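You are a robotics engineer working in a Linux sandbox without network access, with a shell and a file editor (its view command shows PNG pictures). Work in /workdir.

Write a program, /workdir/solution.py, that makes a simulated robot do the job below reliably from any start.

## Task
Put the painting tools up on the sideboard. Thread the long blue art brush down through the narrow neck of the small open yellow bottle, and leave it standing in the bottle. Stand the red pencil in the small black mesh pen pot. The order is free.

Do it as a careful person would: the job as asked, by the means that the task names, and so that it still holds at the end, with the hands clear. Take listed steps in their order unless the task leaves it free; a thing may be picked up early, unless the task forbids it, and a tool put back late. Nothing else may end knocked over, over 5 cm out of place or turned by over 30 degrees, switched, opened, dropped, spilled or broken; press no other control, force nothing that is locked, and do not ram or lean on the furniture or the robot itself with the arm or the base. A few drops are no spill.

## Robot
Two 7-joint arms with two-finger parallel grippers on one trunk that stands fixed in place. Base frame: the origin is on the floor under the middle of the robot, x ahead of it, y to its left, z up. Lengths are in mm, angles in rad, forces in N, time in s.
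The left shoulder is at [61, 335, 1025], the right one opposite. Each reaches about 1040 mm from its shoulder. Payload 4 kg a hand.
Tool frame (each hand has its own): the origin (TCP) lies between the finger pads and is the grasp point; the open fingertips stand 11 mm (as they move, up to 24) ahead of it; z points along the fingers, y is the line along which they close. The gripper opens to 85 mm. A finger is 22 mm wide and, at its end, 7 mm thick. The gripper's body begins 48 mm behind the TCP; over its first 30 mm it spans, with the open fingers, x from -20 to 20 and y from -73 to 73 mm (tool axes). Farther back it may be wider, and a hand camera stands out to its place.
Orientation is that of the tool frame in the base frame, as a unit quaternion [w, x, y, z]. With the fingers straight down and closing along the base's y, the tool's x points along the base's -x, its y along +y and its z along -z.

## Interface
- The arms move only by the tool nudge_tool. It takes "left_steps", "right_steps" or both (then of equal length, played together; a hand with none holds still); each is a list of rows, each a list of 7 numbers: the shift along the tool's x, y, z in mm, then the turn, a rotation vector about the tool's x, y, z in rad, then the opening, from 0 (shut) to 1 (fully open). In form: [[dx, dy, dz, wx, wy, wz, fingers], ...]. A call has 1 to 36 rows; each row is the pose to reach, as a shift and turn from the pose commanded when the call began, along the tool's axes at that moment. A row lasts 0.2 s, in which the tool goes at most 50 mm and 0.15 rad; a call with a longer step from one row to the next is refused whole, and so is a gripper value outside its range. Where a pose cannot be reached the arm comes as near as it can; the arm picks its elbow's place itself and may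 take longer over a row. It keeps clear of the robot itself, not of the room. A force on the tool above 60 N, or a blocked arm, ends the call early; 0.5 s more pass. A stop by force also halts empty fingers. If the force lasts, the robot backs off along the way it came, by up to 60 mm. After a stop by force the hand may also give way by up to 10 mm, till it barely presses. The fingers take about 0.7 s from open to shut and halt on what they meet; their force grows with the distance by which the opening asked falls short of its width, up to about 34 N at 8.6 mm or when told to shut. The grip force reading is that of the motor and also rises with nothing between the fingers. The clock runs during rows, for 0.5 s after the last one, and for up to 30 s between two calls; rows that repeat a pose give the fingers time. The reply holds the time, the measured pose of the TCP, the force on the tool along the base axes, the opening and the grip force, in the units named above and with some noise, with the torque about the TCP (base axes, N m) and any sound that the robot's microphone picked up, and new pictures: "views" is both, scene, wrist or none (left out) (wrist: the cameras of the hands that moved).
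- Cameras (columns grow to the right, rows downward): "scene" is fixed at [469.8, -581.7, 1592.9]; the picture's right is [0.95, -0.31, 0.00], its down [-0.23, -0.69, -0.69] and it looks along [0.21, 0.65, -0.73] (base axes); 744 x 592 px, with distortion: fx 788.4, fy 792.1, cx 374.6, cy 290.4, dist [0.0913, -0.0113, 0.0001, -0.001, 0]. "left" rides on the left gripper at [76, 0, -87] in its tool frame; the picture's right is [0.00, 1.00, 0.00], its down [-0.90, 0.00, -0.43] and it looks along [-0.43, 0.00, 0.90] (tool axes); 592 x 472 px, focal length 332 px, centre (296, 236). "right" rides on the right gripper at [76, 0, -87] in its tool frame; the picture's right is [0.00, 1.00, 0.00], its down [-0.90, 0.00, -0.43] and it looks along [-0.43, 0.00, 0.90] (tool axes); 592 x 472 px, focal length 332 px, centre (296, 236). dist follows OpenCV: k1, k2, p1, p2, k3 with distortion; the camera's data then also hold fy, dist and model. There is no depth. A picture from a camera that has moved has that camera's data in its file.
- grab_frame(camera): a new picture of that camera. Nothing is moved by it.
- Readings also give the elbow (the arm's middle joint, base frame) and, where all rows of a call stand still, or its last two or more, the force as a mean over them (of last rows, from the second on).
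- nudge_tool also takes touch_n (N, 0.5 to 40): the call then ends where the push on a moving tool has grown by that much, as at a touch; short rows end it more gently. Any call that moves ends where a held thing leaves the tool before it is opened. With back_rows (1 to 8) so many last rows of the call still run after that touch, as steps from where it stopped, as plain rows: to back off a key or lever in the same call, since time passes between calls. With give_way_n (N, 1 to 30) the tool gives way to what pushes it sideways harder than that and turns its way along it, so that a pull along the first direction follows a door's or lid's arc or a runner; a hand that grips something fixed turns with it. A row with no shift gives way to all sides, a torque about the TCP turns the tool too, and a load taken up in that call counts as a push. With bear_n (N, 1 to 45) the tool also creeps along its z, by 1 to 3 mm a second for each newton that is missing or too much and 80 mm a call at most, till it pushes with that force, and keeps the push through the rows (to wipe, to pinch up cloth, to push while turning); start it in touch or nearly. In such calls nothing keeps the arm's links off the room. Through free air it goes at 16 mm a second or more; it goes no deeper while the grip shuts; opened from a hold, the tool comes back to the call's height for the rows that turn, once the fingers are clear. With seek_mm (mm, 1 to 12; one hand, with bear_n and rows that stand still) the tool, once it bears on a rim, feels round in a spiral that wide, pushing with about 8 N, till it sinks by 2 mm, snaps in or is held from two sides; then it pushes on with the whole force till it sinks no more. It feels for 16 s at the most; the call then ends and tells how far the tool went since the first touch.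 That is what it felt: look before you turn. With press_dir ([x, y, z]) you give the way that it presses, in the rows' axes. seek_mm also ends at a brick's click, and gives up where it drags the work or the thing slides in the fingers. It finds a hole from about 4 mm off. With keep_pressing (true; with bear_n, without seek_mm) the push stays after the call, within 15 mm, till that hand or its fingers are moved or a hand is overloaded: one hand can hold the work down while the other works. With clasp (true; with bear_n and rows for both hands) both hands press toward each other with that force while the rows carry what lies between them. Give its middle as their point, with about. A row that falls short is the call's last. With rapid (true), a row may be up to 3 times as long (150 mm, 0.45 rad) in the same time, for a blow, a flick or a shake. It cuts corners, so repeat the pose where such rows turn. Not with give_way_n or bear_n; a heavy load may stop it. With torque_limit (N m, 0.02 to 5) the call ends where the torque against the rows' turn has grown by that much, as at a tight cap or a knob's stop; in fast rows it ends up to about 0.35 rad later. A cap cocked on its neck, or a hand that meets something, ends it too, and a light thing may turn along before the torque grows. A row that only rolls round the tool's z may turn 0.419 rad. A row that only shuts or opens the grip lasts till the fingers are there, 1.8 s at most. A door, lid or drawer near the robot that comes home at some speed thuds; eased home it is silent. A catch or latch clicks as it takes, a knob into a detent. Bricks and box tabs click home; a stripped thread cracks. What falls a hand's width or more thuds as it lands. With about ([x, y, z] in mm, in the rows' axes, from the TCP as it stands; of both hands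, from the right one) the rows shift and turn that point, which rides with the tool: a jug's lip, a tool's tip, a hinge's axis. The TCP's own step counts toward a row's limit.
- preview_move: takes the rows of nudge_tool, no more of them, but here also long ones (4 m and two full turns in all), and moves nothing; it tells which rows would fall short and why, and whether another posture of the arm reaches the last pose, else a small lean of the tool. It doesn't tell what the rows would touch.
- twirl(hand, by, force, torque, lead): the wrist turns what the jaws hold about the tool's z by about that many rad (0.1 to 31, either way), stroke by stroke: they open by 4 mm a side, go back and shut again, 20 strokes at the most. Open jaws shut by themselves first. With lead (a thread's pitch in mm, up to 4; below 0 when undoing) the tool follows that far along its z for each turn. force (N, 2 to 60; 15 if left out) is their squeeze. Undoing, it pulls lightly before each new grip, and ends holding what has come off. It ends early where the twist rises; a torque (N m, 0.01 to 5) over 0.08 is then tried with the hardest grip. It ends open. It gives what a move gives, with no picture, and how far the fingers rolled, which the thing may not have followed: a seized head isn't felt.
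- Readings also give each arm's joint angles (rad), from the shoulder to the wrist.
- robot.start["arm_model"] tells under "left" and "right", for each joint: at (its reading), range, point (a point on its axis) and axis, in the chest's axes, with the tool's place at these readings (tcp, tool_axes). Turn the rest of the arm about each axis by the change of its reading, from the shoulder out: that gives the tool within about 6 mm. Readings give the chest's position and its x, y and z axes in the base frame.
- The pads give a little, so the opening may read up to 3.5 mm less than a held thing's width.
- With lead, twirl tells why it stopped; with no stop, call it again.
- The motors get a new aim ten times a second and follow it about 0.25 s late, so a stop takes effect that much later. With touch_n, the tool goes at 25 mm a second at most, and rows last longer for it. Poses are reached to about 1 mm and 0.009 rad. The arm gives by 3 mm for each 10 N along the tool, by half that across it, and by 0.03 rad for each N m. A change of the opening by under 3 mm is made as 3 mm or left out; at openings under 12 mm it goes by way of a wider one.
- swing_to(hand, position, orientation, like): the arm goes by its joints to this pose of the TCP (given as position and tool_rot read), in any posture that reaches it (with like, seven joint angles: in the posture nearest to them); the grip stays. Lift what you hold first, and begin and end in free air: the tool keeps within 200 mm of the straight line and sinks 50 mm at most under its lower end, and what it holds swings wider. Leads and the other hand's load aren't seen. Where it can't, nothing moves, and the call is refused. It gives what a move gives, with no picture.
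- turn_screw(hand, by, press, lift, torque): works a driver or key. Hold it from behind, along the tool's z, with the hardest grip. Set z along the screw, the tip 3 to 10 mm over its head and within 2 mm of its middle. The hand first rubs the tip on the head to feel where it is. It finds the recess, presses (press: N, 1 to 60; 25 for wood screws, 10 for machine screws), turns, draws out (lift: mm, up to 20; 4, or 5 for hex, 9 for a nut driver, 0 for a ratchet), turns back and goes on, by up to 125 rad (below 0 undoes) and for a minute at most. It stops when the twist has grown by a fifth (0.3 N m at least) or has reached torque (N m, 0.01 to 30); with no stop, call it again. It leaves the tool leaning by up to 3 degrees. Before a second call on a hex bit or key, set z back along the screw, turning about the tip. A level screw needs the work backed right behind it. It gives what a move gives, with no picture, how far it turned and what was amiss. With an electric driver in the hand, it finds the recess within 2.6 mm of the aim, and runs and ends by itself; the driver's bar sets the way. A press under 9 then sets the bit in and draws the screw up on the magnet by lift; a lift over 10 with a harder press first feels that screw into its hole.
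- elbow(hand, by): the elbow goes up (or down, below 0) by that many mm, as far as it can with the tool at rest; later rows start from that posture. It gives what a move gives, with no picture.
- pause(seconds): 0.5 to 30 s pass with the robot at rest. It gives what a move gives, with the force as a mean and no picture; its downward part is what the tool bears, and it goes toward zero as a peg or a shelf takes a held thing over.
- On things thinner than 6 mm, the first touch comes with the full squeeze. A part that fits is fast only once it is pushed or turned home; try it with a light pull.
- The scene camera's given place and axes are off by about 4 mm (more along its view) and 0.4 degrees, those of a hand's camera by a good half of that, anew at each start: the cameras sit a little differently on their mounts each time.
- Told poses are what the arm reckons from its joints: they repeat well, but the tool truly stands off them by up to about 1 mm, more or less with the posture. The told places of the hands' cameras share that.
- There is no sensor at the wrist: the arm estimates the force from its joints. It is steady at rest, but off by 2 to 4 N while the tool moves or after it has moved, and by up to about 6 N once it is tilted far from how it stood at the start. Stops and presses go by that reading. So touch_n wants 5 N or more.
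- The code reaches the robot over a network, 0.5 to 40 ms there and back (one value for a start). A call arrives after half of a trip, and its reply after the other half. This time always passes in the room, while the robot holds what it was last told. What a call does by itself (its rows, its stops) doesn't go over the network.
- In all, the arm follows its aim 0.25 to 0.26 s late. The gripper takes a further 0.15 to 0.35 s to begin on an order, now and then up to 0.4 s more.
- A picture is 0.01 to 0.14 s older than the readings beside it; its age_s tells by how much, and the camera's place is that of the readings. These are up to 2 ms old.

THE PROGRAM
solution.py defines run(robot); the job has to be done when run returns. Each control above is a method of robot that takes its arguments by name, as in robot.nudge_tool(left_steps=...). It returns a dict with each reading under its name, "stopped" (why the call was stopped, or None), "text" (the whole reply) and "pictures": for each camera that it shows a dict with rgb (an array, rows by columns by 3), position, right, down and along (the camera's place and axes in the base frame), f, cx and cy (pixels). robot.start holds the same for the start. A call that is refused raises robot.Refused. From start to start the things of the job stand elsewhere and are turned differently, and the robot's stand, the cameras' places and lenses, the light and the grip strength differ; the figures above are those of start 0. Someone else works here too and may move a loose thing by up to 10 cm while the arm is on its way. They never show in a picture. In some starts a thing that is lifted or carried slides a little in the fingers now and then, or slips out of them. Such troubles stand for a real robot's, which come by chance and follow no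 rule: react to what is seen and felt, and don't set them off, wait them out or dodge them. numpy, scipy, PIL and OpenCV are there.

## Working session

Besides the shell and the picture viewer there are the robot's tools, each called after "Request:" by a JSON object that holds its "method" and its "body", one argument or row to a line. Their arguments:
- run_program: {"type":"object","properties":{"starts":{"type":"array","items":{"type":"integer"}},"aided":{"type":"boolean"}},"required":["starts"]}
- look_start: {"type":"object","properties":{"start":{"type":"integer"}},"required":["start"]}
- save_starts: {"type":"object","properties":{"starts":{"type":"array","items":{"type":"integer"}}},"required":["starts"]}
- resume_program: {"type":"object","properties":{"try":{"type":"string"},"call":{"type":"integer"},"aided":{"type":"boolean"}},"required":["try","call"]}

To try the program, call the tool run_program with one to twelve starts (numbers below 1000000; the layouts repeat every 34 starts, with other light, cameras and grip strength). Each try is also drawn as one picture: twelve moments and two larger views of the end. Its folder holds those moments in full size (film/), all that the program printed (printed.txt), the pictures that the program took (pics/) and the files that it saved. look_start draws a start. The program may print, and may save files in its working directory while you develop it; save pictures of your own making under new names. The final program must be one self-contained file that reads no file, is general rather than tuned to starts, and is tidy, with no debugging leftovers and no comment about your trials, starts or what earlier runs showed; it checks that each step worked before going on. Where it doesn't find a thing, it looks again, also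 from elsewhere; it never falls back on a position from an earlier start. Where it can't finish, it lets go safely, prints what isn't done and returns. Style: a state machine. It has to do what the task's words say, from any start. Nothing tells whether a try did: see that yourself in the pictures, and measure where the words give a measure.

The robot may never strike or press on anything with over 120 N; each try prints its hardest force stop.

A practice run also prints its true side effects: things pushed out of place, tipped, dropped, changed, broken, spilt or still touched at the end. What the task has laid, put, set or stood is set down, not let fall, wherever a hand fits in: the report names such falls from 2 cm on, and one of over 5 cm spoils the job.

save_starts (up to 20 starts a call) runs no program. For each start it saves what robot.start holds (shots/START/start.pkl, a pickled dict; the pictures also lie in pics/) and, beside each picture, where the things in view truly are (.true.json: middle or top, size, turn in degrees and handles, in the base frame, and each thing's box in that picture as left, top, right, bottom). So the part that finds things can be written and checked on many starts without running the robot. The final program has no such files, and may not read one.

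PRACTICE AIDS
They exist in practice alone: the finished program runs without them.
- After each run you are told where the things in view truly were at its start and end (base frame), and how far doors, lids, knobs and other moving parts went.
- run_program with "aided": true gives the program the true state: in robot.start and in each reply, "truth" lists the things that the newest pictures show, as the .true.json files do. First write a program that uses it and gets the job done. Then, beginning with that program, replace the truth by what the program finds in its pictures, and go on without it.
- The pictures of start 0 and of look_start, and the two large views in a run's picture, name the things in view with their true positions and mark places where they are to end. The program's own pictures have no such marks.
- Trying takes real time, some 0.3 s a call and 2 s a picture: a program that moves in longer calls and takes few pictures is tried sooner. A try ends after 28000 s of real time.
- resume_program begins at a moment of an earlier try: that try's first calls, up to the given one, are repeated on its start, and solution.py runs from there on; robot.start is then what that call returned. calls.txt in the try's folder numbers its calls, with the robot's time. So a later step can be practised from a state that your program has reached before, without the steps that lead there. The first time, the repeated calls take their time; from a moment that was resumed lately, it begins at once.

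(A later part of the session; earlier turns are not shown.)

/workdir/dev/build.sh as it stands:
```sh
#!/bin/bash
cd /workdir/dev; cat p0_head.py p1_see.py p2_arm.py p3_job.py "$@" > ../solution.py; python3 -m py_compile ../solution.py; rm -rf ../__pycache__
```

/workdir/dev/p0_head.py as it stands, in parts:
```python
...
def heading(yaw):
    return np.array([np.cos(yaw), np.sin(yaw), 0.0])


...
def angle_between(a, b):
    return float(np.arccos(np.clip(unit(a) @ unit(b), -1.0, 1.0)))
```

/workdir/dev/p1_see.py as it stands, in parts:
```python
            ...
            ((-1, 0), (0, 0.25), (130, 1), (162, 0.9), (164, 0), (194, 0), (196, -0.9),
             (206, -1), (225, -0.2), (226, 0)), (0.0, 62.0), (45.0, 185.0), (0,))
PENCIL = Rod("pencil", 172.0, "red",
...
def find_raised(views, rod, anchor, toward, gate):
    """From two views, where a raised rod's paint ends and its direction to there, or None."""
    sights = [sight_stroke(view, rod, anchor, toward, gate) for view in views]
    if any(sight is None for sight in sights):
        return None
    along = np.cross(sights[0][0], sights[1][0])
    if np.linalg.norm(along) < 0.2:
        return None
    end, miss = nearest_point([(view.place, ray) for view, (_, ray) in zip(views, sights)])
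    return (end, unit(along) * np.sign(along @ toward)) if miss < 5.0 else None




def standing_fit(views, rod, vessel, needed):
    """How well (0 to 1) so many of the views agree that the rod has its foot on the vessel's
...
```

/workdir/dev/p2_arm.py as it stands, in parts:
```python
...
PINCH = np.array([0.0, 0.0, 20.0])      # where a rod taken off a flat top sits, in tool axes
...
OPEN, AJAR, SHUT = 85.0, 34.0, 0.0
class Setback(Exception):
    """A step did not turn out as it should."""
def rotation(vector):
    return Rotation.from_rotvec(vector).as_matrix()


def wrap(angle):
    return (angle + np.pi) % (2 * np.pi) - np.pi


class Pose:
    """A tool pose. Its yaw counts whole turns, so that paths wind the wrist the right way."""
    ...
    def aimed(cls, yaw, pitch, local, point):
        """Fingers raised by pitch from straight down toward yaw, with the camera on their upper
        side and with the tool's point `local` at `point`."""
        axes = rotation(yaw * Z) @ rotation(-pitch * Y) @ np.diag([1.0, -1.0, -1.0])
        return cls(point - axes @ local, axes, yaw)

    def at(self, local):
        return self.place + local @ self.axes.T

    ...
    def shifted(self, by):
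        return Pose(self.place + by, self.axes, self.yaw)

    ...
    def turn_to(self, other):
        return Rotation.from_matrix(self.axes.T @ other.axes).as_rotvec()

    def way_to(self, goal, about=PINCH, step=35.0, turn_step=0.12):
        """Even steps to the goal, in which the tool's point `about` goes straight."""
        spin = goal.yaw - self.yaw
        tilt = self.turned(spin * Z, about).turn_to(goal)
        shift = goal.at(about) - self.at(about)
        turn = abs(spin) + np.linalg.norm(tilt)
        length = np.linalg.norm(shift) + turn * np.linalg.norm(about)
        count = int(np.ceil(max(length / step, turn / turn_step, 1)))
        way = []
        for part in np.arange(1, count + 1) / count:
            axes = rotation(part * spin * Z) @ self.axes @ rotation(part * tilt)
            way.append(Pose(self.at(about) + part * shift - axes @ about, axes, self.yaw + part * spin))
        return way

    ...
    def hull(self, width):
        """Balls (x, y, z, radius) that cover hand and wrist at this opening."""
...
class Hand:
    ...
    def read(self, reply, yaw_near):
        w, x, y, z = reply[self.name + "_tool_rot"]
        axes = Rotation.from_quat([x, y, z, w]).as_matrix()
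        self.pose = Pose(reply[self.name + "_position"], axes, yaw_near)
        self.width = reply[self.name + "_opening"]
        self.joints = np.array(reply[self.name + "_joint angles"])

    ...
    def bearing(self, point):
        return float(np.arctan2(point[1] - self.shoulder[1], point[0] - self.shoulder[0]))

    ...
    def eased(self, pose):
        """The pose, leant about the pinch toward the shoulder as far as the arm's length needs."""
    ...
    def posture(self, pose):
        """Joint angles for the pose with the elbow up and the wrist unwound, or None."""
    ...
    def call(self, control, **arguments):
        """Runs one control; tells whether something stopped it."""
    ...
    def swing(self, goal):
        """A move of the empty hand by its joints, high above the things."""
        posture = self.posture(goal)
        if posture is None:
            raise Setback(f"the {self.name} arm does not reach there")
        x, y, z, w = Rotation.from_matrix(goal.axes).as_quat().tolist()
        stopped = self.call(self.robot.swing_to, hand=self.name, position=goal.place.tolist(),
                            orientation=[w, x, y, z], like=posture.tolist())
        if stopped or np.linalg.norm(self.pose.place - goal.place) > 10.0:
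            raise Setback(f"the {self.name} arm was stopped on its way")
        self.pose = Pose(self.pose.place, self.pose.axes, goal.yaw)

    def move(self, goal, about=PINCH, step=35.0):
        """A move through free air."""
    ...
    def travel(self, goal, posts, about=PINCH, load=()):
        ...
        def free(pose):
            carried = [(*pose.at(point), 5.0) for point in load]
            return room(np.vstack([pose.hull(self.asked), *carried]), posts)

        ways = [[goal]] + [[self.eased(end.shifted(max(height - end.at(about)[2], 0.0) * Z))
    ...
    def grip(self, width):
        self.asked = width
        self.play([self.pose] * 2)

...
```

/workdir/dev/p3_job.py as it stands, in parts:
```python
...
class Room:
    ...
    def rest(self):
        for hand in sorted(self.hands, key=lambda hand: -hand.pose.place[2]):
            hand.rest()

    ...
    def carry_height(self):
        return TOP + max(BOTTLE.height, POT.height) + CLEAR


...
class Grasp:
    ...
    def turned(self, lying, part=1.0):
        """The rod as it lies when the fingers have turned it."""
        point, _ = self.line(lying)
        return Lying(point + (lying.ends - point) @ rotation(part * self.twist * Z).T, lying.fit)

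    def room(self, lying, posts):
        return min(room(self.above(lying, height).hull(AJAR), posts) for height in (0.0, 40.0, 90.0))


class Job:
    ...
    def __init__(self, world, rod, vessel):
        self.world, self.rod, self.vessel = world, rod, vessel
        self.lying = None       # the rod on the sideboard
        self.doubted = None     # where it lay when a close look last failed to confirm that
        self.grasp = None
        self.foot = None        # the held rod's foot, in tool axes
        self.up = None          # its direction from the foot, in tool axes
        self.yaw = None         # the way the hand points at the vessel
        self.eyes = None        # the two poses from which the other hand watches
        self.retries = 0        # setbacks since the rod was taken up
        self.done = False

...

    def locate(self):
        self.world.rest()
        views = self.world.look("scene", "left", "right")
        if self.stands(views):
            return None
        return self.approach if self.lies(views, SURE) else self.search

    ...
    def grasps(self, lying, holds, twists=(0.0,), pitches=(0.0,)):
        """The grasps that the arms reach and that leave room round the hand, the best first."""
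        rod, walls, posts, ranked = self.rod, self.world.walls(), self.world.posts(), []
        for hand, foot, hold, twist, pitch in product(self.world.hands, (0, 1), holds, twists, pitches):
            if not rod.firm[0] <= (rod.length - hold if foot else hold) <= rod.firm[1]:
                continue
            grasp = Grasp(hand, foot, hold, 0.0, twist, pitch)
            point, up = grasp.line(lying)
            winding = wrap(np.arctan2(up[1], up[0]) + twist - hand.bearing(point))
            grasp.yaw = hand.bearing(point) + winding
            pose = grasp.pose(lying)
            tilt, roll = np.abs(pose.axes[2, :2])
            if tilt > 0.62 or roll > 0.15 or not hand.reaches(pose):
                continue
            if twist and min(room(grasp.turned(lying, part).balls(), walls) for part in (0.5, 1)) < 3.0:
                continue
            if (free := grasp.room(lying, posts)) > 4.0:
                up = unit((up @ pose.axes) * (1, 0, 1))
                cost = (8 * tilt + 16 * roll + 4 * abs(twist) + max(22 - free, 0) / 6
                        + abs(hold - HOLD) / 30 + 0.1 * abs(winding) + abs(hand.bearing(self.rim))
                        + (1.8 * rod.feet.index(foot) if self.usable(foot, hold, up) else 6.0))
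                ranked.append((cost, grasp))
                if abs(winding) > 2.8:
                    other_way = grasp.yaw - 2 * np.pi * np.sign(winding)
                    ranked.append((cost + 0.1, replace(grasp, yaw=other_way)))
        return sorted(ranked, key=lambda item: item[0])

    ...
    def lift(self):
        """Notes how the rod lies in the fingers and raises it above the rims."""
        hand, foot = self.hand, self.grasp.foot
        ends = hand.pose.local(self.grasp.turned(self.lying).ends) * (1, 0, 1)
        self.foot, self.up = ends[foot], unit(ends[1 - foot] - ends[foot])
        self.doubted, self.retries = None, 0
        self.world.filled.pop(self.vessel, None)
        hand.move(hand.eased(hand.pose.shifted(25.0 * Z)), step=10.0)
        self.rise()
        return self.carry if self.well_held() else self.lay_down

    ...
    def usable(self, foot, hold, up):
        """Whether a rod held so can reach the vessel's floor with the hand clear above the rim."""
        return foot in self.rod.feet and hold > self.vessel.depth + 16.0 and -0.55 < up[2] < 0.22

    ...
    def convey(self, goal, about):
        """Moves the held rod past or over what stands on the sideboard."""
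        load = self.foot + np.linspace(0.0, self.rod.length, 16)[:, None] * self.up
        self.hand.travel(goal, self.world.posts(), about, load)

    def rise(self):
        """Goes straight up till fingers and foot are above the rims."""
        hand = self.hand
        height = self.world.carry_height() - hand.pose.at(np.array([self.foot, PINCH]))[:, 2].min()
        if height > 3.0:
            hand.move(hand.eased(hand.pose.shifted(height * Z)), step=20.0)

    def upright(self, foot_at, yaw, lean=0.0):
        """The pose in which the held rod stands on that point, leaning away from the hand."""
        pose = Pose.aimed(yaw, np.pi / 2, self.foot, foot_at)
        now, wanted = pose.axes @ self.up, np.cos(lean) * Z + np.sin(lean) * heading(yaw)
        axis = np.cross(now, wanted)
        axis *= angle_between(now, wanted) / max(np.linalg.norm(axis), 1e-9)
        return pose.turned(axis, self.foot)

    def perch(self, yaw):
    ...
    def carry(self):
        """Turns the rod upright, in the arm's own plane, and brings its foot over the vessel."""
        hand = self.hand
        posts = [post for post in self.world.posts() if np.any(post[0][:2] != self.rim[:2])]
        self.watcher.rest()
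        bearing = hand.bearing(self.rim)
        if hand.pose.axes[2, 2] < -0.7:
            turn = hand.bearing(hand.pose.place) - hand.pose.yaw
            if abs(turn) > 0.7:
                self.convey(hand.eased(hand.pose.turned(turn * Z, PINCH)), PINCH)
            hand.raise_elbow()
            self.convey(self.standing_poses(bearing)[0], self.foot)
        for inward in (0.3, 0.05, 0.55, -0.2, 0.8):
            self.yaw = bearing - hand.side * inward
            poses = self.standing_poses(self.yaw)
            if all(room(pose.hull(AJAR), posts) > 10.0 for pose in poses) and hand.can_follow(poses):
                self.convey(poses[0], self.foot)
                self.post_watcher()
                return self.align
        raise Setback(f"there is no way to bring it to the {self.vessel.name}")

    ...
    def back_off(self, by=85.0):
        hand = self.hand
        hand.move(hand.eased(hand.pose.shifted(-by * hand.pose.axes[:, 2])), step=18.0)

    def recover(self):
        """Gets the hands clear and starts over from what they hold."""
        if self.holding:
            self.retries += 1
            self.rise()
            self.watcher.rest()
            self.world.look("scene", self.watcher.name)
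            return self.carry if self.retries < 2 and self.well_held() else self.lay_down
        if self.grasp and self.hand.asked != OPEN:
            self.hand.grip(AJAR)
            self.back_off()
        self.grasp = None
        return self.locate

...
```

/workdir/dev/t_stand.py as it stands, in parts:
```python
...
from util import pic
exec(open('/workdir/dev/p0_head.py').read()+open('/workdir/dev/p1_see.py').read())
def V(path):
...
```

```bash
cd /workdir/dev && mkdir -p old/v3 && cp p?_*.py old/v3/ && python3 - <<'E'
import re
def sub(f, a, b, n=1):
    s = open(f).read(); assert s.count(a) == n, (f, a, s.count(a)); open(f, 'w').write(s.replace(a, b))

sub('p1_see.py', '(45.0, 185.0), (0,))', '(58.0, 185.0), (0,))')
sub('p1_see.py', 'if miss < 5.0 else None\n\n\n\n\n', 'if miss < 5.0 else None\n\n\n')

sub('p2_arm.py', '''def wrap(angle):''', '''def turn_between(a, b):
    """The shortest turn that takes one direction to another, as a rotation vector."""
    axis = np.cross(a, b)
    return axis * angle_between(a, b) / max(np.linalg.norm(axis), 1e-9)


def wrap(angle):''')
sub('p2_arm.py', '''        """Even steps to the goal, in which the tool's point `about` goes straight."""
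        spin = goal.yaw - self.yaw
        tilt = self.turned(spin * Z, about).turn_to(goal)
        shift = goal.at(about) - self.at(about)
        turn = abs(spin) + np.linalg.norm(tilt)
''', '''        """Even steps to the goal: the tool's point `about` goes straight, the fingers swing the
        shortest way and the hand rolls round them."""
        spin = goal.yaw - self.yaw
        swing = turn_between(self.axes[:, 2], goal.axes[:, 2])
        roll = wrap(self.turned(swing, about).turn_to(goal)[2] + spin) - spin
        shift = goal.at(about) - self.at(about)
        turn = np.hypot(roll, np.linalg.norm(swing))
''')
sub('p2_arm.py', 'axes = rotation(part * spin * Z) @ self.axes @ rotation(part * tilt)',
    'axes = rotation(part * swing) @ self.axes @ rotation(part * roll * Z)')

sub('p2_arm.py', '''            return room(np.vstack([pose.hull(self.asked), *carried]), posts)
''', '''            return room(np.vstack([pose.hull(self.asked), *carried]), [*posts, (TOP * Z, np.inf)])
''')

sub('p3_job.py', '''        now, wanted = pose.axes @ self.up, np.cos(lean) * Z + np.sin(lean) * heading(yaw)
        axis = np.cross(now, wanted)
        axis *= angle_between(now, wanted) / max(np.linalg.norm(axis), 1e-9)
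        return pose.turned(axis, self.foot)
''', '''        wanted = np.cos(lean) * Z + np.sin(lean) * heading(yaw)
        return pose.turned(turn_between(pose.axes @ self.up, wanted), self.foot)
''')
sub('p3_job.py', '''    def rise(self):
        """Goes straight up till fingers and foot are above the rims."""
        hand = self.hand
        height = self.world.carry_height() - hand.pose.at(np.array([self.foot, PINCH]))[:, 2].min()
        if height > 3.0:
            hand.move(hand.eased(hand.pose.shifted(height * Z)), step=20.0)
''', '''    def aloft(self, pose):
        """The pose, raised till fingers and foot are above the rims."""
        for _ in range(3):
            lack = self.world.carry_height() - pose.at(np.array([self.foot, PINCH]))[:, 2].min()
            pose = self.hand.eased(pose.shifted(max(lack, 0.0) * Z))
        return pose

    def rise(self):
        goal = self.aloft(self.hand.pose)
        if np.linalg.norm(goal.place - self.hand.pose.place) > 3.0:
            self.hand.move(goal, step=20.0)
''')
sub('p3_job.py', '''            turn = hand.bearing(hand.pose.place) - hand.pose.yaw
            if abs(turn) > 0.7:
                self.convey(hand.eased(hand.pose.turned(turn * Z, PINCH)), PINCH)
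''', '''            ahead = hand.bearing(hand.pose.place)
            if abs(ahead - hand.pose.yaw) > 0.7:
                self.convey(self.aloft(Pose.aimed(ahead, 0.0, PINCH, hand.pose.at(PINCH))), PINCH)
''')
sub('p3_job.py', '''        self.grasp = None
        self.foot = None ''', '''        self.grasp = None
        self.failed = []        # the grasps that came to nothing since the rod was last lifted
        self.foot = None ''')
sub('p3_job.py', '''                        + (1.8 * rod.feet.index(foot) if self.usable(foot, hold, up) else 6.0))
''', '''                        + (1.8 * rod.feet.index(foot) if self.usable(foot, hold, up) else 6.0)
                        + 2.0 * self.failed.count((hand, foot, hold)))
''')
sub('p3_job.py', '''        self.doubted, self.retries = None, 0
        self.world''', '''        self.doubted, self.retries = None, 0
        self.failed.clear()
        self.world''')
E
cat t_grasp.py; grep -n "self.foot\b" p3_job.py | head -5
```

```text
import sys,pickle,time
exec(open('/workdir/solution.py').read().split('# ---- DEV ONLY')[0])
class R: start=pickle.load(open('/workdir/shots/0/start.pkl','rb'))
w=Room(R); rng=np.random.default_rng(int(sys.argv[1]))
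for h in w.hands: h.can_follow=lambda g: True
for rod,ves in ((BRUSH,BOTTLE),(PENCIL,POT)):
    n=0;res=[];T=0
    while n<25:
        sh=np.array([rng.choice([0,0,0,50]),rng.choice([-100,-50,0,0,50,100]),0])
        w.rims={BOTTLE:np.array([720,20,894.])+sh,POT:np.array([750,-220,898.])+sh}
        w.filled={POT:PENCIL} if rod is BRUSH else {}
        c=w.rims[ves]*(1,1,0)+[rng.uniform(-130,130),rng.uniform(-100,130),804]; d=heading(rng.uniform(-np.pi,np.pi))
        l=Lying(np.array([c-d*rod.length/2,c+d*rod.length/2]),1)
        if room(l.balls(),[(r,v.radius) for v,r in w.rims.items()])<0 or l.ends[:,0].max()>950+sh[0]: continue
        n+=1; j=Job(w,rod,ves); j.lying=l; t=time.time()
        try:
            g=j.choose_grasp(); p=g.pose(l); up=unit((g.line(l)[1]@p.axes)*(1,0,1))
            res.append('ok' if j.usable(g.foot,g.hold,up) else 'lay')
        except Setback: res.append('NONE'); print(rod.name,c.round(),sh,round(np.degrees(np.arctan2(d[1],d[0]))),'gap',round(room(l.balls(),w.posts())))
        T=max(T,time.time()-t)
    print(rod.name,{k:res.count(k) for k in set(res)},'max s',round(T,1))
68:        up = unit(lying.ends[1 - self.foot] - lying.ends[self.foot])
69:        return lying.ends[self.foot] + self.hold * up, up
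100:        self.foot = None        # the held rod's foot, in tool axes
287:        self.foot, self.up = ends[foot], unit(ends[1 - foot] - ends[foot])
302:        return self.usable(self.grasp.foot, (PINCH - self.foot) @ self.up, self.up)
```

```bash
cd /workdir/dev && python3 - <<'E'
def sub(f, a, b, n=1):
    s = open(f).read(); assert s.count(a) == n, (f, a, s.count(a)); open(f, 'w').write(s.replace(a, b))
sub('p3_job.py', '''        if self.grasp and self.hand.asked != OPEN:
            self.hand.grip(AJAR)
            self.back_off()
        self.grasp = None
''', '''        if self.grasp and self.foot is None:
            self.failed.append((self.hand, self.grasp.foot, self.grasp.hold))
        if self.grasp and self.hand.asked != OPEN:
            self.hand.grip(AJAR)
            self.back_off()
''')
sub('p3_job.py', '''    def locate(self):
        self.world.rest()
''', '''    def locate(self):
        self.grasp = self.foot = self.up = None
        self.world.rest()
''')
sub('p2_arm.py', '''        stopped = self.call(self.robot.swing_to, hand=self.name, position=goal.place.tolist(),
                            orientation=[w, x, y, z], like=posture.tolist())
        if stopped or np.linalg.norm(self.pose.place - goal.place) > 10.0:
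            raise Setback(f"the {self.name} arm was stopped on its way")
        self.pose = Pose(self.pose.place, self.pose.axes, goal.yaw)
''', '''        for _ in range(3):
            try:
                stopped = self.call(self.robot.swing_to, hand=self.name, like=posture.tolist(),
                                    position=goal.place.tolist(), orientation=[w, x, y, z])
            except Setback:
                continue        # the robot's own search for a way may succeed the next time
            if stopped or np.linalg.norm(self.pose.place - goal.place) > 10.0:
                raise Setback(f"the {self.name} arm was stopped on its way")
            self.pose = Pose(self.pose.place, self.pose.axes, goal.yaw)
            return
        raise Setback(f"the {self.name} arm found no way")
''')
E
./build.sh p9_dev.py; for s in 1 2 3 4; do python3 t_grasp.py $s & done; wait; nproc
```

```text
art brush {'lay': 6, 'ok': 19} max s 2.3
pencil {'lay': 4, 'ok': 21} max s 2.3
art brush [ 893. -111.  804.] [  50 -100    0] -67 gap 76
art brush {'NONE': 1, 'ok': 20, 'lay': 4} max s 2.5
pencil {'ok': 24, 'lay': 1} max s 1.8
art brush {'lay': 6, 'ok': 19} max s 2.5
pencil [ 846. -163.  804.] [ 50 100   0] -161 gap 10
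pencil {'lay': 7, 'ok': 17, 'NONE': 1} max s 2.2
art brush {'ok': 20, 'lay': 5} max s 2.3
pencil {'ok': 22, 'lay': 3} max s 1.6
2
```

View /workdir/start0/pics/000_scene.png

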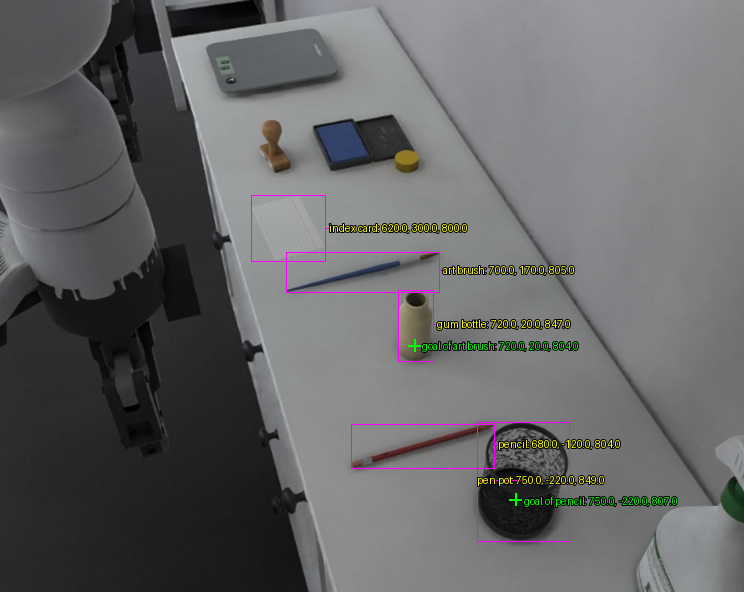

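Request:
{"method": "run_program", "body": {
  "starts": [29,30,31,32,33,34,35,36,37,38,39,40],
  "aided": true
}}

```text
start 29: the program ran to its end; ended at 200 s after 138 calls; force stops 0; side effects: none; picture: runs/011_start29/film.png
truly, at the start (base frame, mm): pencil middle [680.0, -20.0, 804.0], turned 0.0 degrees; pen pot middle [750.0, -120.0, 849.0], turned 0.0 degrees; art brush middle [700.0, 270.0, 805.0], turned 0.0 degrees; gum bottle middle [720.0, 120.0, 847.0], turned 0.0 degrees
truly, at the end (base frame, mm): pencil middle [776.0, -103.0, 889.0], turned -144.0 degrees; pen pot middle [750.0, -120.0, 849.0], turned 0.0 degrees; art brush middle [730.0, 112.0, 914.0], turned -35.0 degrees; gum bottle middle [721.0, 120.0, 847.0], turned 0.0 degrees; spray bottle trigger middle [844.0, -306.0, 1025.0], turned to -0.0 degrees (shut 0.0, open 20.0); sponge middle [630.0, -300.0, 816.0]; index card middle [620.0, 400.0, 800.0], turned -86.0 degrees; spray bottle middle [850.0, -270.0, 935.0], turned 80.0 degrees
truly, parts that move: spray bottle trigger turns from 0 (shut) to 20 (open) degrees: -0 at the start, -0 to -0 on the way, -0 at the end; top sideboard drawer slides from 0 (shut) to 308 (open) mm: 0 at the start, 0 to 0 on the way, 0 at the end; middle sideboard drawer slides from 0 (shut) to 308 (open) mm: 0 at the start, 0 to 0 on the way, 0 at the end
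Done: the pencil stands in the pen pot.
Done: the art brush stands in the yellow bottle.

start 30: the program ran to its end; ended at 208 s after 144 calls; force stops 0; side effects: none; picture: runs/011_start30/film.png
truly, at the start (base frame, mm): pencil middle [680.0, -70.0, 804.0], turned 0.0 degrees; pen pot middle [750.0, -170.0, 849.0], turned 0.0 degrees; art brush middle [700.0, 220.0, 805.0], turned 0.0 degrees; gum bottle middle [720.0, 70.0, 847.0], turned 0.0 degrees; index card middle [620.0, 350.0, 800.0], turned -86.0 degrees
truly, at the end (base frame, mm): pencil middle [777.0, -154.0, 888.0], turned -147.0 degrees; pen pot middle [750.0, -170.0, 849.0], turned 0.0 degrees; art brush middle [728.0, 65.0, 916.0], turned -29.0 degrees; gum bottle middle [719.0, 70.0, 847.0], turned 0.0 degrees; spray bottle trigger middle [844.0, -356.0, 1025.0], turned to -0.0 degrees (shut 0.0, open 20.0); sponge middle [630.0, -350.0, 816.0]; index card middle [620.0, 350.0, 800.0], turned -86.0 degrees; rubber stamp middle [640.0, 510.0, 839.0], turned -80.0 degrees; spray bottle middle [850.0, -320.0, 935.0], turned 80.0 degrees
truly, parts that move: spray bottle trigger turns from 0 (shut) to 20 (open) degrees: -0 at the start, -0 to -0 on the way, -0 at the end; top sideboard drawer slides from 0 (shut) to 308 (open) mm: 0 at the start, 0 to 0 on the way, 0 at the end; right sideboard door turns from 0 (shut) to 108 (open) degrees: 0 at the start, 0 to 0 on the way, 0 at the end; middle sideboard drawer slides from 0 (shut) to 308 (open) mm: 0 at the start, 0 to 0 on the way, 0 at the end
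Done: the pencil stands in the pen pot.
Done: the art brush stands in the yellow bottle.

start 31: the program ran to its end; ended at 237 s after 144 calls; force stops 0; side effects: none; picture: runs/011_start31/film.png
truly, at the start (base frame, mm): pencil middle [680.0, -220.0, 804.0], turned 0.0 degrees; pen pot middle [750.0, -320.0, 849.0], turned 0.0 degrees; art brush middle [700.0, 70.0, 805.0], turned 0.0 degrees; gum bottle middle [720.0, -80.0, 847.0], turned 0.0 degrees; index card middle [620.0, 200.0, 800.0], turned -86.0 degrees; rubber stamp middle [640.0, 360.0, 839.0], turned -80.0 degrees
truly, at the end (base frame, mm): pencil middle [779.0, -313.0, 889.0], turned -163.0 degrees; pen pot middle [750.0, -320.0, 849.0], turned 0.0 degrees; art brush middle [728.0, -87.0, 916.0], turned -43.0 degrees; gum bottle middle [721.0, -80.0, 847.0], turned 0.0 degrees; rubber stamp middle [640.0, 360.0, 839.0], turned -80.0 degrees; index card middle [620.0, 200.0, 800.0], turned -86.0 degrees; spray bottle trigger middle [844.0, -506.0, 1025.0], turned to -0.0 degrees (shut 0.0, open 20.0); sponge middle [630.0, -500.0, 816.0]; ink pad middle [790.0, 360.0, 808.0], turned -90.0 degrees
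truly, parts that move: spray bottle trigger turns from 0 (shut) to 20 (open) degrees: -0 at the start, -0 to -0 on the way, -0 at the end; top sideboard drawer slides from 0 (shut) to 308 (open) mm: 0 at the start, 0 to 0 on the way, 0 at the end; right sideboard door turns from 0 (shut) to 108 (open) degrees: 0 at the start, 0 to 0 on the way, 0 at the end; middle sideboard drawer slides from 0 (shut) to 308 (open) mm: 0 at the start, 0 to 0 on the way, 0 at the end
Done: the pencil stands in the pen pot.
Done: the art brush stands in the yellow bottle.

start 32: the program ran to its end; ended at 211 s after 140 calls; force stops 0; side effects: none; picture: runs/011_start32/film.png
truly, at the start (base frame, mm): pencil middle [680.0, -120.0, 804.0], turned 0.0 degrees; pen pot middle [750.0, -220.0, 849.0], turned 0.0 degrees; art brush middle [700.0, 170.0, 805.0], turned 0.0 degrees; gum bottle middle [720.0, 20.0, 847.0], turned 0.0 degrees
truly, at the end (base frame, mm): pencil middle [778.0, -207.0, 889.0], turned -152.0 degrees; pen pot middle [750.0, -220.0, 849.0], turned 0.0 degrees; art brush middle [728.0, 12.0, 913.0], turned -44.0 degrees; gum bottle middle [719.0, 20.0, 847.0], turned 0.0 degrees; index card middle [620.0, 300.0, 800.0], turned -86.0 degrees; spray bottle trigger middle [844.0, -406.0, 1025.0], turned to -0.0 degrees (shut 0.0, open 20.0); sponge middle [630.0, -400.0, 816.0]; rubber stamp middle [640.0, 460.0, 839.0], turned -80.0 degrees; spray bottle middle [850.0, -370.0, 935.0], turned 80.0 degrees
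truly, parts that move: spray bottle trigger turns from 0 (shut) to 20 (open) degrees: -0 at the start, -0 to -0 on the way, -0 at the end; top sideboard drawer slides from 0 (shut) to 308 (open) mm: 0 at the start, 0 to 0 on the way, 0 at the end; right sideboard door turns from 0 (shut) to 108 (open) degrees: 0 at the start, 0 to 0 on the way, 0 at the end; middle sideboard drawer slides from 0 (shut) to 308 (open) mm: 0 at the start, 0 to 0 on the way, 0 at the end
Done: the pencil stands in the pen pot.
Done: the art brush stands in the yellow bottle.

start 33: the program ran to its end; ended at 222 s after 149 calls; force stops 0; side effects: none; picture: runs/011_start33/film.png
truly, at the start (base frame, mm): pencil middle [680.0, -70.0, 804.0], turned 0.0 degrees; pen pot middle [750.0, -170.0, 849.0], turned 0.0 degrees; art brush middle [700.0, 220.0, 805.0], turned 0.0 degrees; gum bottle middle [720.0, 70.0, 847.0], turned 0.0 degrees; index card middle [620.0, 350.0, 800.0], turned -86.0 degrees
truly, at the end (base frame, mm): pencil middle [777.0, -154.0, 888.0], turned -152.0 degrees; pen pot middle [750.0, -170.0, 849.0], turned 0.0 degrees; art brush middle [727.0, 63.0, 916.0], turned -42.0 degrees; gum bottle middle [721.0, 70.0, 847.0], turned 0.0 degrees; spray bottle trigger middle [844.0, -356.0, 1025.0], turned to -0.0 degrees (shut 0.0, open 20.0); sponge middle [630.0, -350.0, 816.0]; index card middle [620.0, 350.0, 800.0], turned -86.0 degrees; rubber stamp middle [640.0, 510.0, 839.0], turned -80.0 degrees; spray bottle middle [850.0, -320.0, 935.0], turned 80.0 degrees
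truly, parts that move: spray bottle trigger turns from 0 (shut) to 20 (open) degrees: -0 at the start, -0 to -0 on the way, -0 at the end; top sideboard drawer slides from 0 (shut) to 308 (open) mm: 0 at the start, 0 to 0 on the way, 0 at the end; right sideboard door turns from 0 (shut) to 108 (open) degrees: 0 at the start, 0 to 0 on the way, 0 at the end; middle sideboard drawer slides from 0 (shut) to 308 (open) mm: 0 at the start, 0 to 0 on the way, 0 at the end
The art brush: it left the fingers.
Done: the pencil stands in the pen pot.
Done: the art brush stands in the yellow bottle.

start 34: the program ran to its end; ended at 293 s after 199 calls; force stops 0; side effects: none; picture: runs/011_start34/film.png
truly, at the start (base frame, mm): pencil middle [680.0, -120.0, 804.0], turned 0.0 degrees; pen pot middle [750.0, -220.0, 849.0], turned 0.0 degrees; art brush middle [700.0, 170.0, 805.0], turned 0.0 degrees; gum bottle middle [720.0, 20.0, 847.0], turned 0.0 degrees; index card middle [620.0, 300.0, 800.0], turned -86.0 degrees; rubber stamp middle [640.0, 460.0, 839.0], turned -80.0 degrees; sponge middle [630.0, -400.0, 816.0]
truly, at the end (base frame, mm): pencil middle [774.0, -218.0, 890.0], turned -152.0 degrees; pen pot middle [750.0, -240.0, 849.0], turned 10.0 degrees; art brush middle [726.0, 14.0, 916.0], turned -41.0 degrees; gum bottle middle [718.0, 22.0, 847.0], turned 0.0 degrees; index card middle [620.0, 300.0, 800.0], turned -86.0 degrees; spray bottle trigger middle [844.0, -406.0, 1025.0], turned to -0.0 degrees (shut 0.0, open 20.0); sponge middle [630.0, -400.0, 816.0]; rubber stamp middle [640.0, 460.0, 839.0], turned -80.0 degrees; spray bottle middle [850.0, -370.0, 935.0], turned 80.0 degrees
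truly, parts that move: spray bottle trigger turns from 0 (shut) to 20 (open) degrees: -0 at the start, -0 to -0 on the way, -0 at the end; top sideboard drawer slides from 0 (shut) to 308 (open) mm: 0 at the start, 0 to 0 on the way, 0 at the end; right sideboard door turns from 0 (shut) to 108 (open) degrees: 0 at the start, 0 to 0 on the way, 0 at the end; middle sideboard drawer slides from 0 (shut) to 308 (open) mm: 0 at the start, 0 to 0 on the way, 0 at the end
The pencil: it left the fingers.
The pencil: it left the fingers.
Done: the pencil stands in the pen pot.
Done: the art brush stands in the yellow bottle.

start 35: the program ran to its end; ended at 194 s after 127 calls; force stops 0; side effects: none; picture: runs/011_start35/film.png
truly, at the start (base frame, mm): pencil middle [680.0, -120.0, 804.0], turned 0.0 degrees; pen pot middle [750.0, -220.0, 849.0], turned 0.0 degrees; art brush middle [700.0, 170.0, 805.0], turned 0.0 degrees; gum bottle middle [720.0, 20.0, 847.0], turned 0.0 degrees; index card middle [620.0, 300.0, 800.0], turned -86.0 degrees; sponge middle [630.0, -400.0, 816.0]
truly, at the end (base frame, mm): pencil middle [777.0, -206.0, 889.0], turned -152.0 degrees; pen pot middle [750.0, -221.0, 849.0], turned 0.0 degrees; art brush middle [727.0, 13.0, 916.0], turned -40.0 degrees; gum bottle middle [720.0, 20.0, 847.0], turned 0.0 degrees; index card middle [620.0, 300.0, 800.0], turned -86.0 degrees; spray bottle trigger middle [844.0, -406.0, 1025.0], turned to -0.0 degrees (shut 0.0, open 20.0); sponge middle [630.0, -400.0, 816.0]; rubber stamp middle [640.0, 460.0, 839.0], turned -80.0 degrees; spray bottle middle [850.0, -370.0, 935.0], turned 80.0 degrees
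truly, parts that move: spray bottle trigger turns from 0 (shut) to 20 (open) degrees: -0 at the start, -0 to -0 on the way, -0 at the end; top sideboard drawer slides from 0 (shut) to 308 (open) mm: 0 at the start, 0 to 0 on the way, 0 at the end; right sideboard door turns from 0 (shut) to 108 (open) degrees: 0 at the start, 0 to 0 on the way, 0 at the end; middle sideboard drawer slides from 0 (shut) to 308 (open) mm: 0 at the start, 0 to 0 on the way, 0 at the end
Done: the pencil stands in the pen pot.
Done: the art brush stands in the yellow bottle.

start 36: the program ran to its end; ended at 194 s after 127 calls; force stops 0; side effects: none; picture: runs/011_start36/film.png
truly, at the start (base frame, mm): pencil middle [680.0, -120.0, 804.0], turned 0.0 degrees; pen pot middle [750.0, -220.0, 849.0], turned 0.0 degrees; art brush middle [700.0, 170.0, 805.0], turned 0.0 degrees; gum bottle middle [720.0, 20.0, 847.0], turned 0.0 degrees
truly, at the end (base frame, mm): pencil middle [778.0, -207.0, 889.0], turned -157.0 degrees; pen pot middle [750.0, -220.0, 849.0], turned 0.0 degrees; art brush middle [727.0, 13.0, 916.0], turned -42.0 degrees; gum bottle middle [720.0, 20.0, 847.0], turned 0.0 degrees; index card middle [620.0, 300.0, 800.0], turned -86.0 degrees; spray bottle trigger middle [844.0, -406.0, 1025.0], turned to -0.0 degrees (shut 0.0, open 20.0); sponge middle [630.0, -400.0, 816.0]; rubber stamp middle [640.0, 460.0, 839.0], turned -80.0 degrees; spray bottle middle [850.0, -370.0, 935.0], turned 80.0 degrees
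truly, parts that move: spray bottle trigger turns from 0 (shut) to 20 (open) degrees: -0 at the start, -0 to -0 on the way, -0 at the end; top sideboard drawer slides from 0 (shut) to 308 (open) mm: 0 at the start, 0 to 0 on the way, 0 at the end; right sideboard door turns from 0 (shut) to 108 (open) degrees: 0 at the start, 0 to 0 on the way, 0 at the end; middle sideboard drawer slides from 0 (shut) to 308 (open) mm: 0 at the start, 0 to 0 on the way, 0 at the end
Done: the pencil stands in the pen pot.
Done: the art brush stands in the yellow bottle.

start 37: the program ran to its end; ended at 260 s after 170 calls; force stops 0; side effects: none; picture: runs/011_start37/film.png
truly, at the start (base frame, mm): pencil middle [680.0, -120.0, 804.0], turned 0.0 degrees; pen pot middle [750.0, -220.0, 849.0], turned 0.0 degrees; art brush middle [700.0, 170.0, 805.0], turned 0.0 degrees; gum bottle middle [720.0, 20.0, 847.0], turned 0.0 degrees; index card middle [620.0, 300.0, 800.0], turned -86.0 degrees; sponge middle [630.0, -400.0, 816.0]
truly, at the end (base frame, mm): pencil middle [778.0, -208.0, 889.0], turned -155.0 degrees; pen pot middle [750.0, -220.0, 849.0], turned 0.0 degrees; art brush middle [725.0, 13.0, 916.0], turned -47.0 degrees; gum bottle middle [719.0, 20.0, 847.0], turned 0.0 degrees; index card middle [620.0, 300.0, 800.0], turned -86.0 degrees; spray bottle trigger middle [844.0, -406.0, 1025.0], turned to -0.0 degrees (shut 0.0, open 20.0); sponge middle [630.0, -400.0, 816.0]; rubber stamp middle [640.0, 460.0, 839.0], turned -80.0 degrees; spray bottle middle [850.0, -370.0, 935.0], turned 80.0 degrees
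truly, parts that move: spray bottle trigger turns from 0 (shut) to 20 (open) degrees: -0 at the start, -0 to -0 on the way, -0 at the end; top sideboard drawer slides from 0 (shut) to 308 (open) mm: 0 at the start, 0 to 0 on the way, 0 at the end; right sideboard door turns from 0 (shut) to 108 (open) degrees: 0 at the start, 0 to 0 on the way, 0 at the end; middle sideboard drawer slides from 0 (shut) to 308 (open) mm: 0 at the start, 0 to 0 on the way, 0 at the end
The pencil: it left the fingers.
The pencil: the fingers came down on something.
Done: the pencil stands in the pen pot.
Done: the art brush stands in the yellow bottle.

start 38: the program ran to its end; ended at 218 s after 152 calls; force stops 0; side effects: none; picture: runs/011_start38/film.png
truly, at the start (base frame, mm): pencil middle [680.0, -120.0, 804.0], turned 0.0 degrees; pen pot middle [750.0, -220.0, 849.0], turned 0.0 degrees; art brush middle [700.0, 170.0, 805.0], turned 0.0 degrees; gum bottle middle [720.0, 20.0, 847.0], turned 0.0 degrees; sponge middle [630.0, -400.0, 816.0]
truly, at the end (base frame, mm): pencil middle [778.0, -207.0, 889.0], turned -153.0 degrees; pen pot middle [751.0, -220.0, 849.0], turned 0.0 degrees; art brush middle [730.0, 12.0, 914.0], turned -34.0 degrees; gum bottle middle [721.0, 20.0, 847.0], turned 0.0 degrees; index card middle [620.0, 300.0, 800.0], turned -86.0 degrees; spray bottle trigger middle [844.0, -406.0, 1025.0], turned to -0.0 degrees (shut 0.0, open 20.0); sponge middle [630.0, -400.0, 816.0]; rubber stamp middle [640.0, 460.0, 839.0], turned -80.0 degrees; spray bottle middle [850.0, -370.0, 935.0], turned 80.0 degrees
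truly, parts that move: spray bottle trigger turns from 0 (shut) to 20 (open) degrees: -0 at the start, -0 to -0 on the way, -0 at the end; top sideboard drawer slides from 0 (shut) to 308 (open) mm: 0 at the start, 0 to 0 on the way, 0 at the end; right sideboard door turns from 0 (shut) to 108 (open) degrees: 0 at the start, 0 to 0 on the way, 0 at the end; middle sideboard drawer slides from 0 (shut) to 308 (open) mm: 0 at the start, 0 to 0 on the way, 0 at the end
Done: the pencil stands in the pen pot.
Done: the art brush stands in the yellow bottle.

start 39: the program ran to its end; ended at 193 s after 127 calls; force stops 0; side effects: none; picture: runs/011_start39/film.png
truly, at the start (base frame, mm): pencil middle [680.0, -120.0, 804.0], turned 0.0 degrees; pen pot middle [750.0, -220.0, 849.0], turned 0.0 degrees; art brush middle [700.0, 170.0, 805.0], turned 0.0 degrees; gum bottle middle [720.0, 20.0, 847.0], turned 0.0 degrees; index card middle [620.0, 300.0, 800.0], turned -86.0 degrees; sponge middle [630.0, -400.0, 816.0]
truly, at the end (base frame, mm): pencil middle [777.0, -206.0, 889.0], turned -153.0 degrees; pen pot middle [750.0, -220.0, 849.0], turned 0.0 degrees; art brush middle [727.0, 16.0, 916.0], turned -36.0 degrees; gum bottle middle [719.0, 20.0, 847.0], turned 0.0 degrees; index card middle [620.0, 300.0, 800.0], turned -86.0 degrees; spray bottle trigger middle [844.0, -406.0, 1025.0], turned to -0.0 degrees (shut 0.0, open 20.0); sponge middle [630.0, -400.0, 816.0]; rubber stamp middle [640.0, 460.0, 839.0], turned -80.0 degrees; spray bottle middle [850.0, -370.0, 935.0], turned 80.0 degrees
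truly, parts that move: spray bottle trigger turns from 0 (shut) to 20 (open) degrees: -0 at the start, -0 to -0 on the way, -0 at the end; top sideboard drawer slides from 0 (shut) to 308 (open) mm: 0 at the start, 0 to 0 on the way, 0 at the end; right sideboard door turns from 0 (shut) to 108 (open) degrees: 0 at the start, 0 to 0 on the way, 0 at the end; middle sideboard drawer slides from 0 (shut) to 308 (open) mm: 0 at the start, 0 to 0 on the way, 0 at the end
Done: the pencil stands in the pen pot.
Done: the art brush stands in the yellow bottle.

start 40: the program ran to its end; ended at 220 s after 132 calls; force stops 0; side effects: none; picture: runs/011_start40/film.png
truly, at the start (base frame, mm): pencil middle [680.0, -220.0, 804.0], turned 0.0 degrees; pen pot middle [750.0, -320.0, 849.0], turned 0.0 degrees; art brush middle [700.0, 70.0, 805.0], turned 0.0 degrees; gum bottle middle [720.0, -80.0, 847.0], turned 0.0 degrees; index card middle [620.0, 200.0, 800.0], turned -86.0 degrees
truly, at the end (base frame, mm): pencil middle [779.0, -311.0, 888.0], turned -162.0 degrees; pen pot middle [751.0, -320.0, 849.0], turned 0.0 degrees; art brush middle [728.0, -88.0, 915.0], turned -41.0 degrees; gum bottle middle [721.0, -81.0, 847.0], turned 0.0 degrees; rubber stamp middle [640.0, 360.0, 839.0], turned -80.0 degrees; index card middle [620.0, 200.0, 800.0], turned -86.0 degrees; spray bottle trigger middle [844.0, -506.0, 1025.0], turned to -0.0 degrees (shut 0.0, open 20.0); sponge middle [630.0, -500.0, 816.0]; ink pad middle [790.0, 360.0, 808.0], turned -90.0 degrees
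truly, parts that move: spray bottle trigger turns from 0 (shut) to 20 (open) degrees: -0 at the start, -0 to -0 on the way, -0 at the end; top sideboard drawer slides from 0 (shut) to 308 (open) mm: 0 at the start, 0 to 0 on the way, 0 at the end; right sideboard door turns from 0 (shut) to 108 (open) degrees: 0 at the start, 0 to 0 on the way, 0 at the end; middle sideboard drawer slides from 0 (shut) to 308 (open) mm: 0 at the start, 0 to 0 on the way, 0 at the end
Done: the pencil stands in the pen pot.
Done: the art brush stands in the yellow bottle.
```

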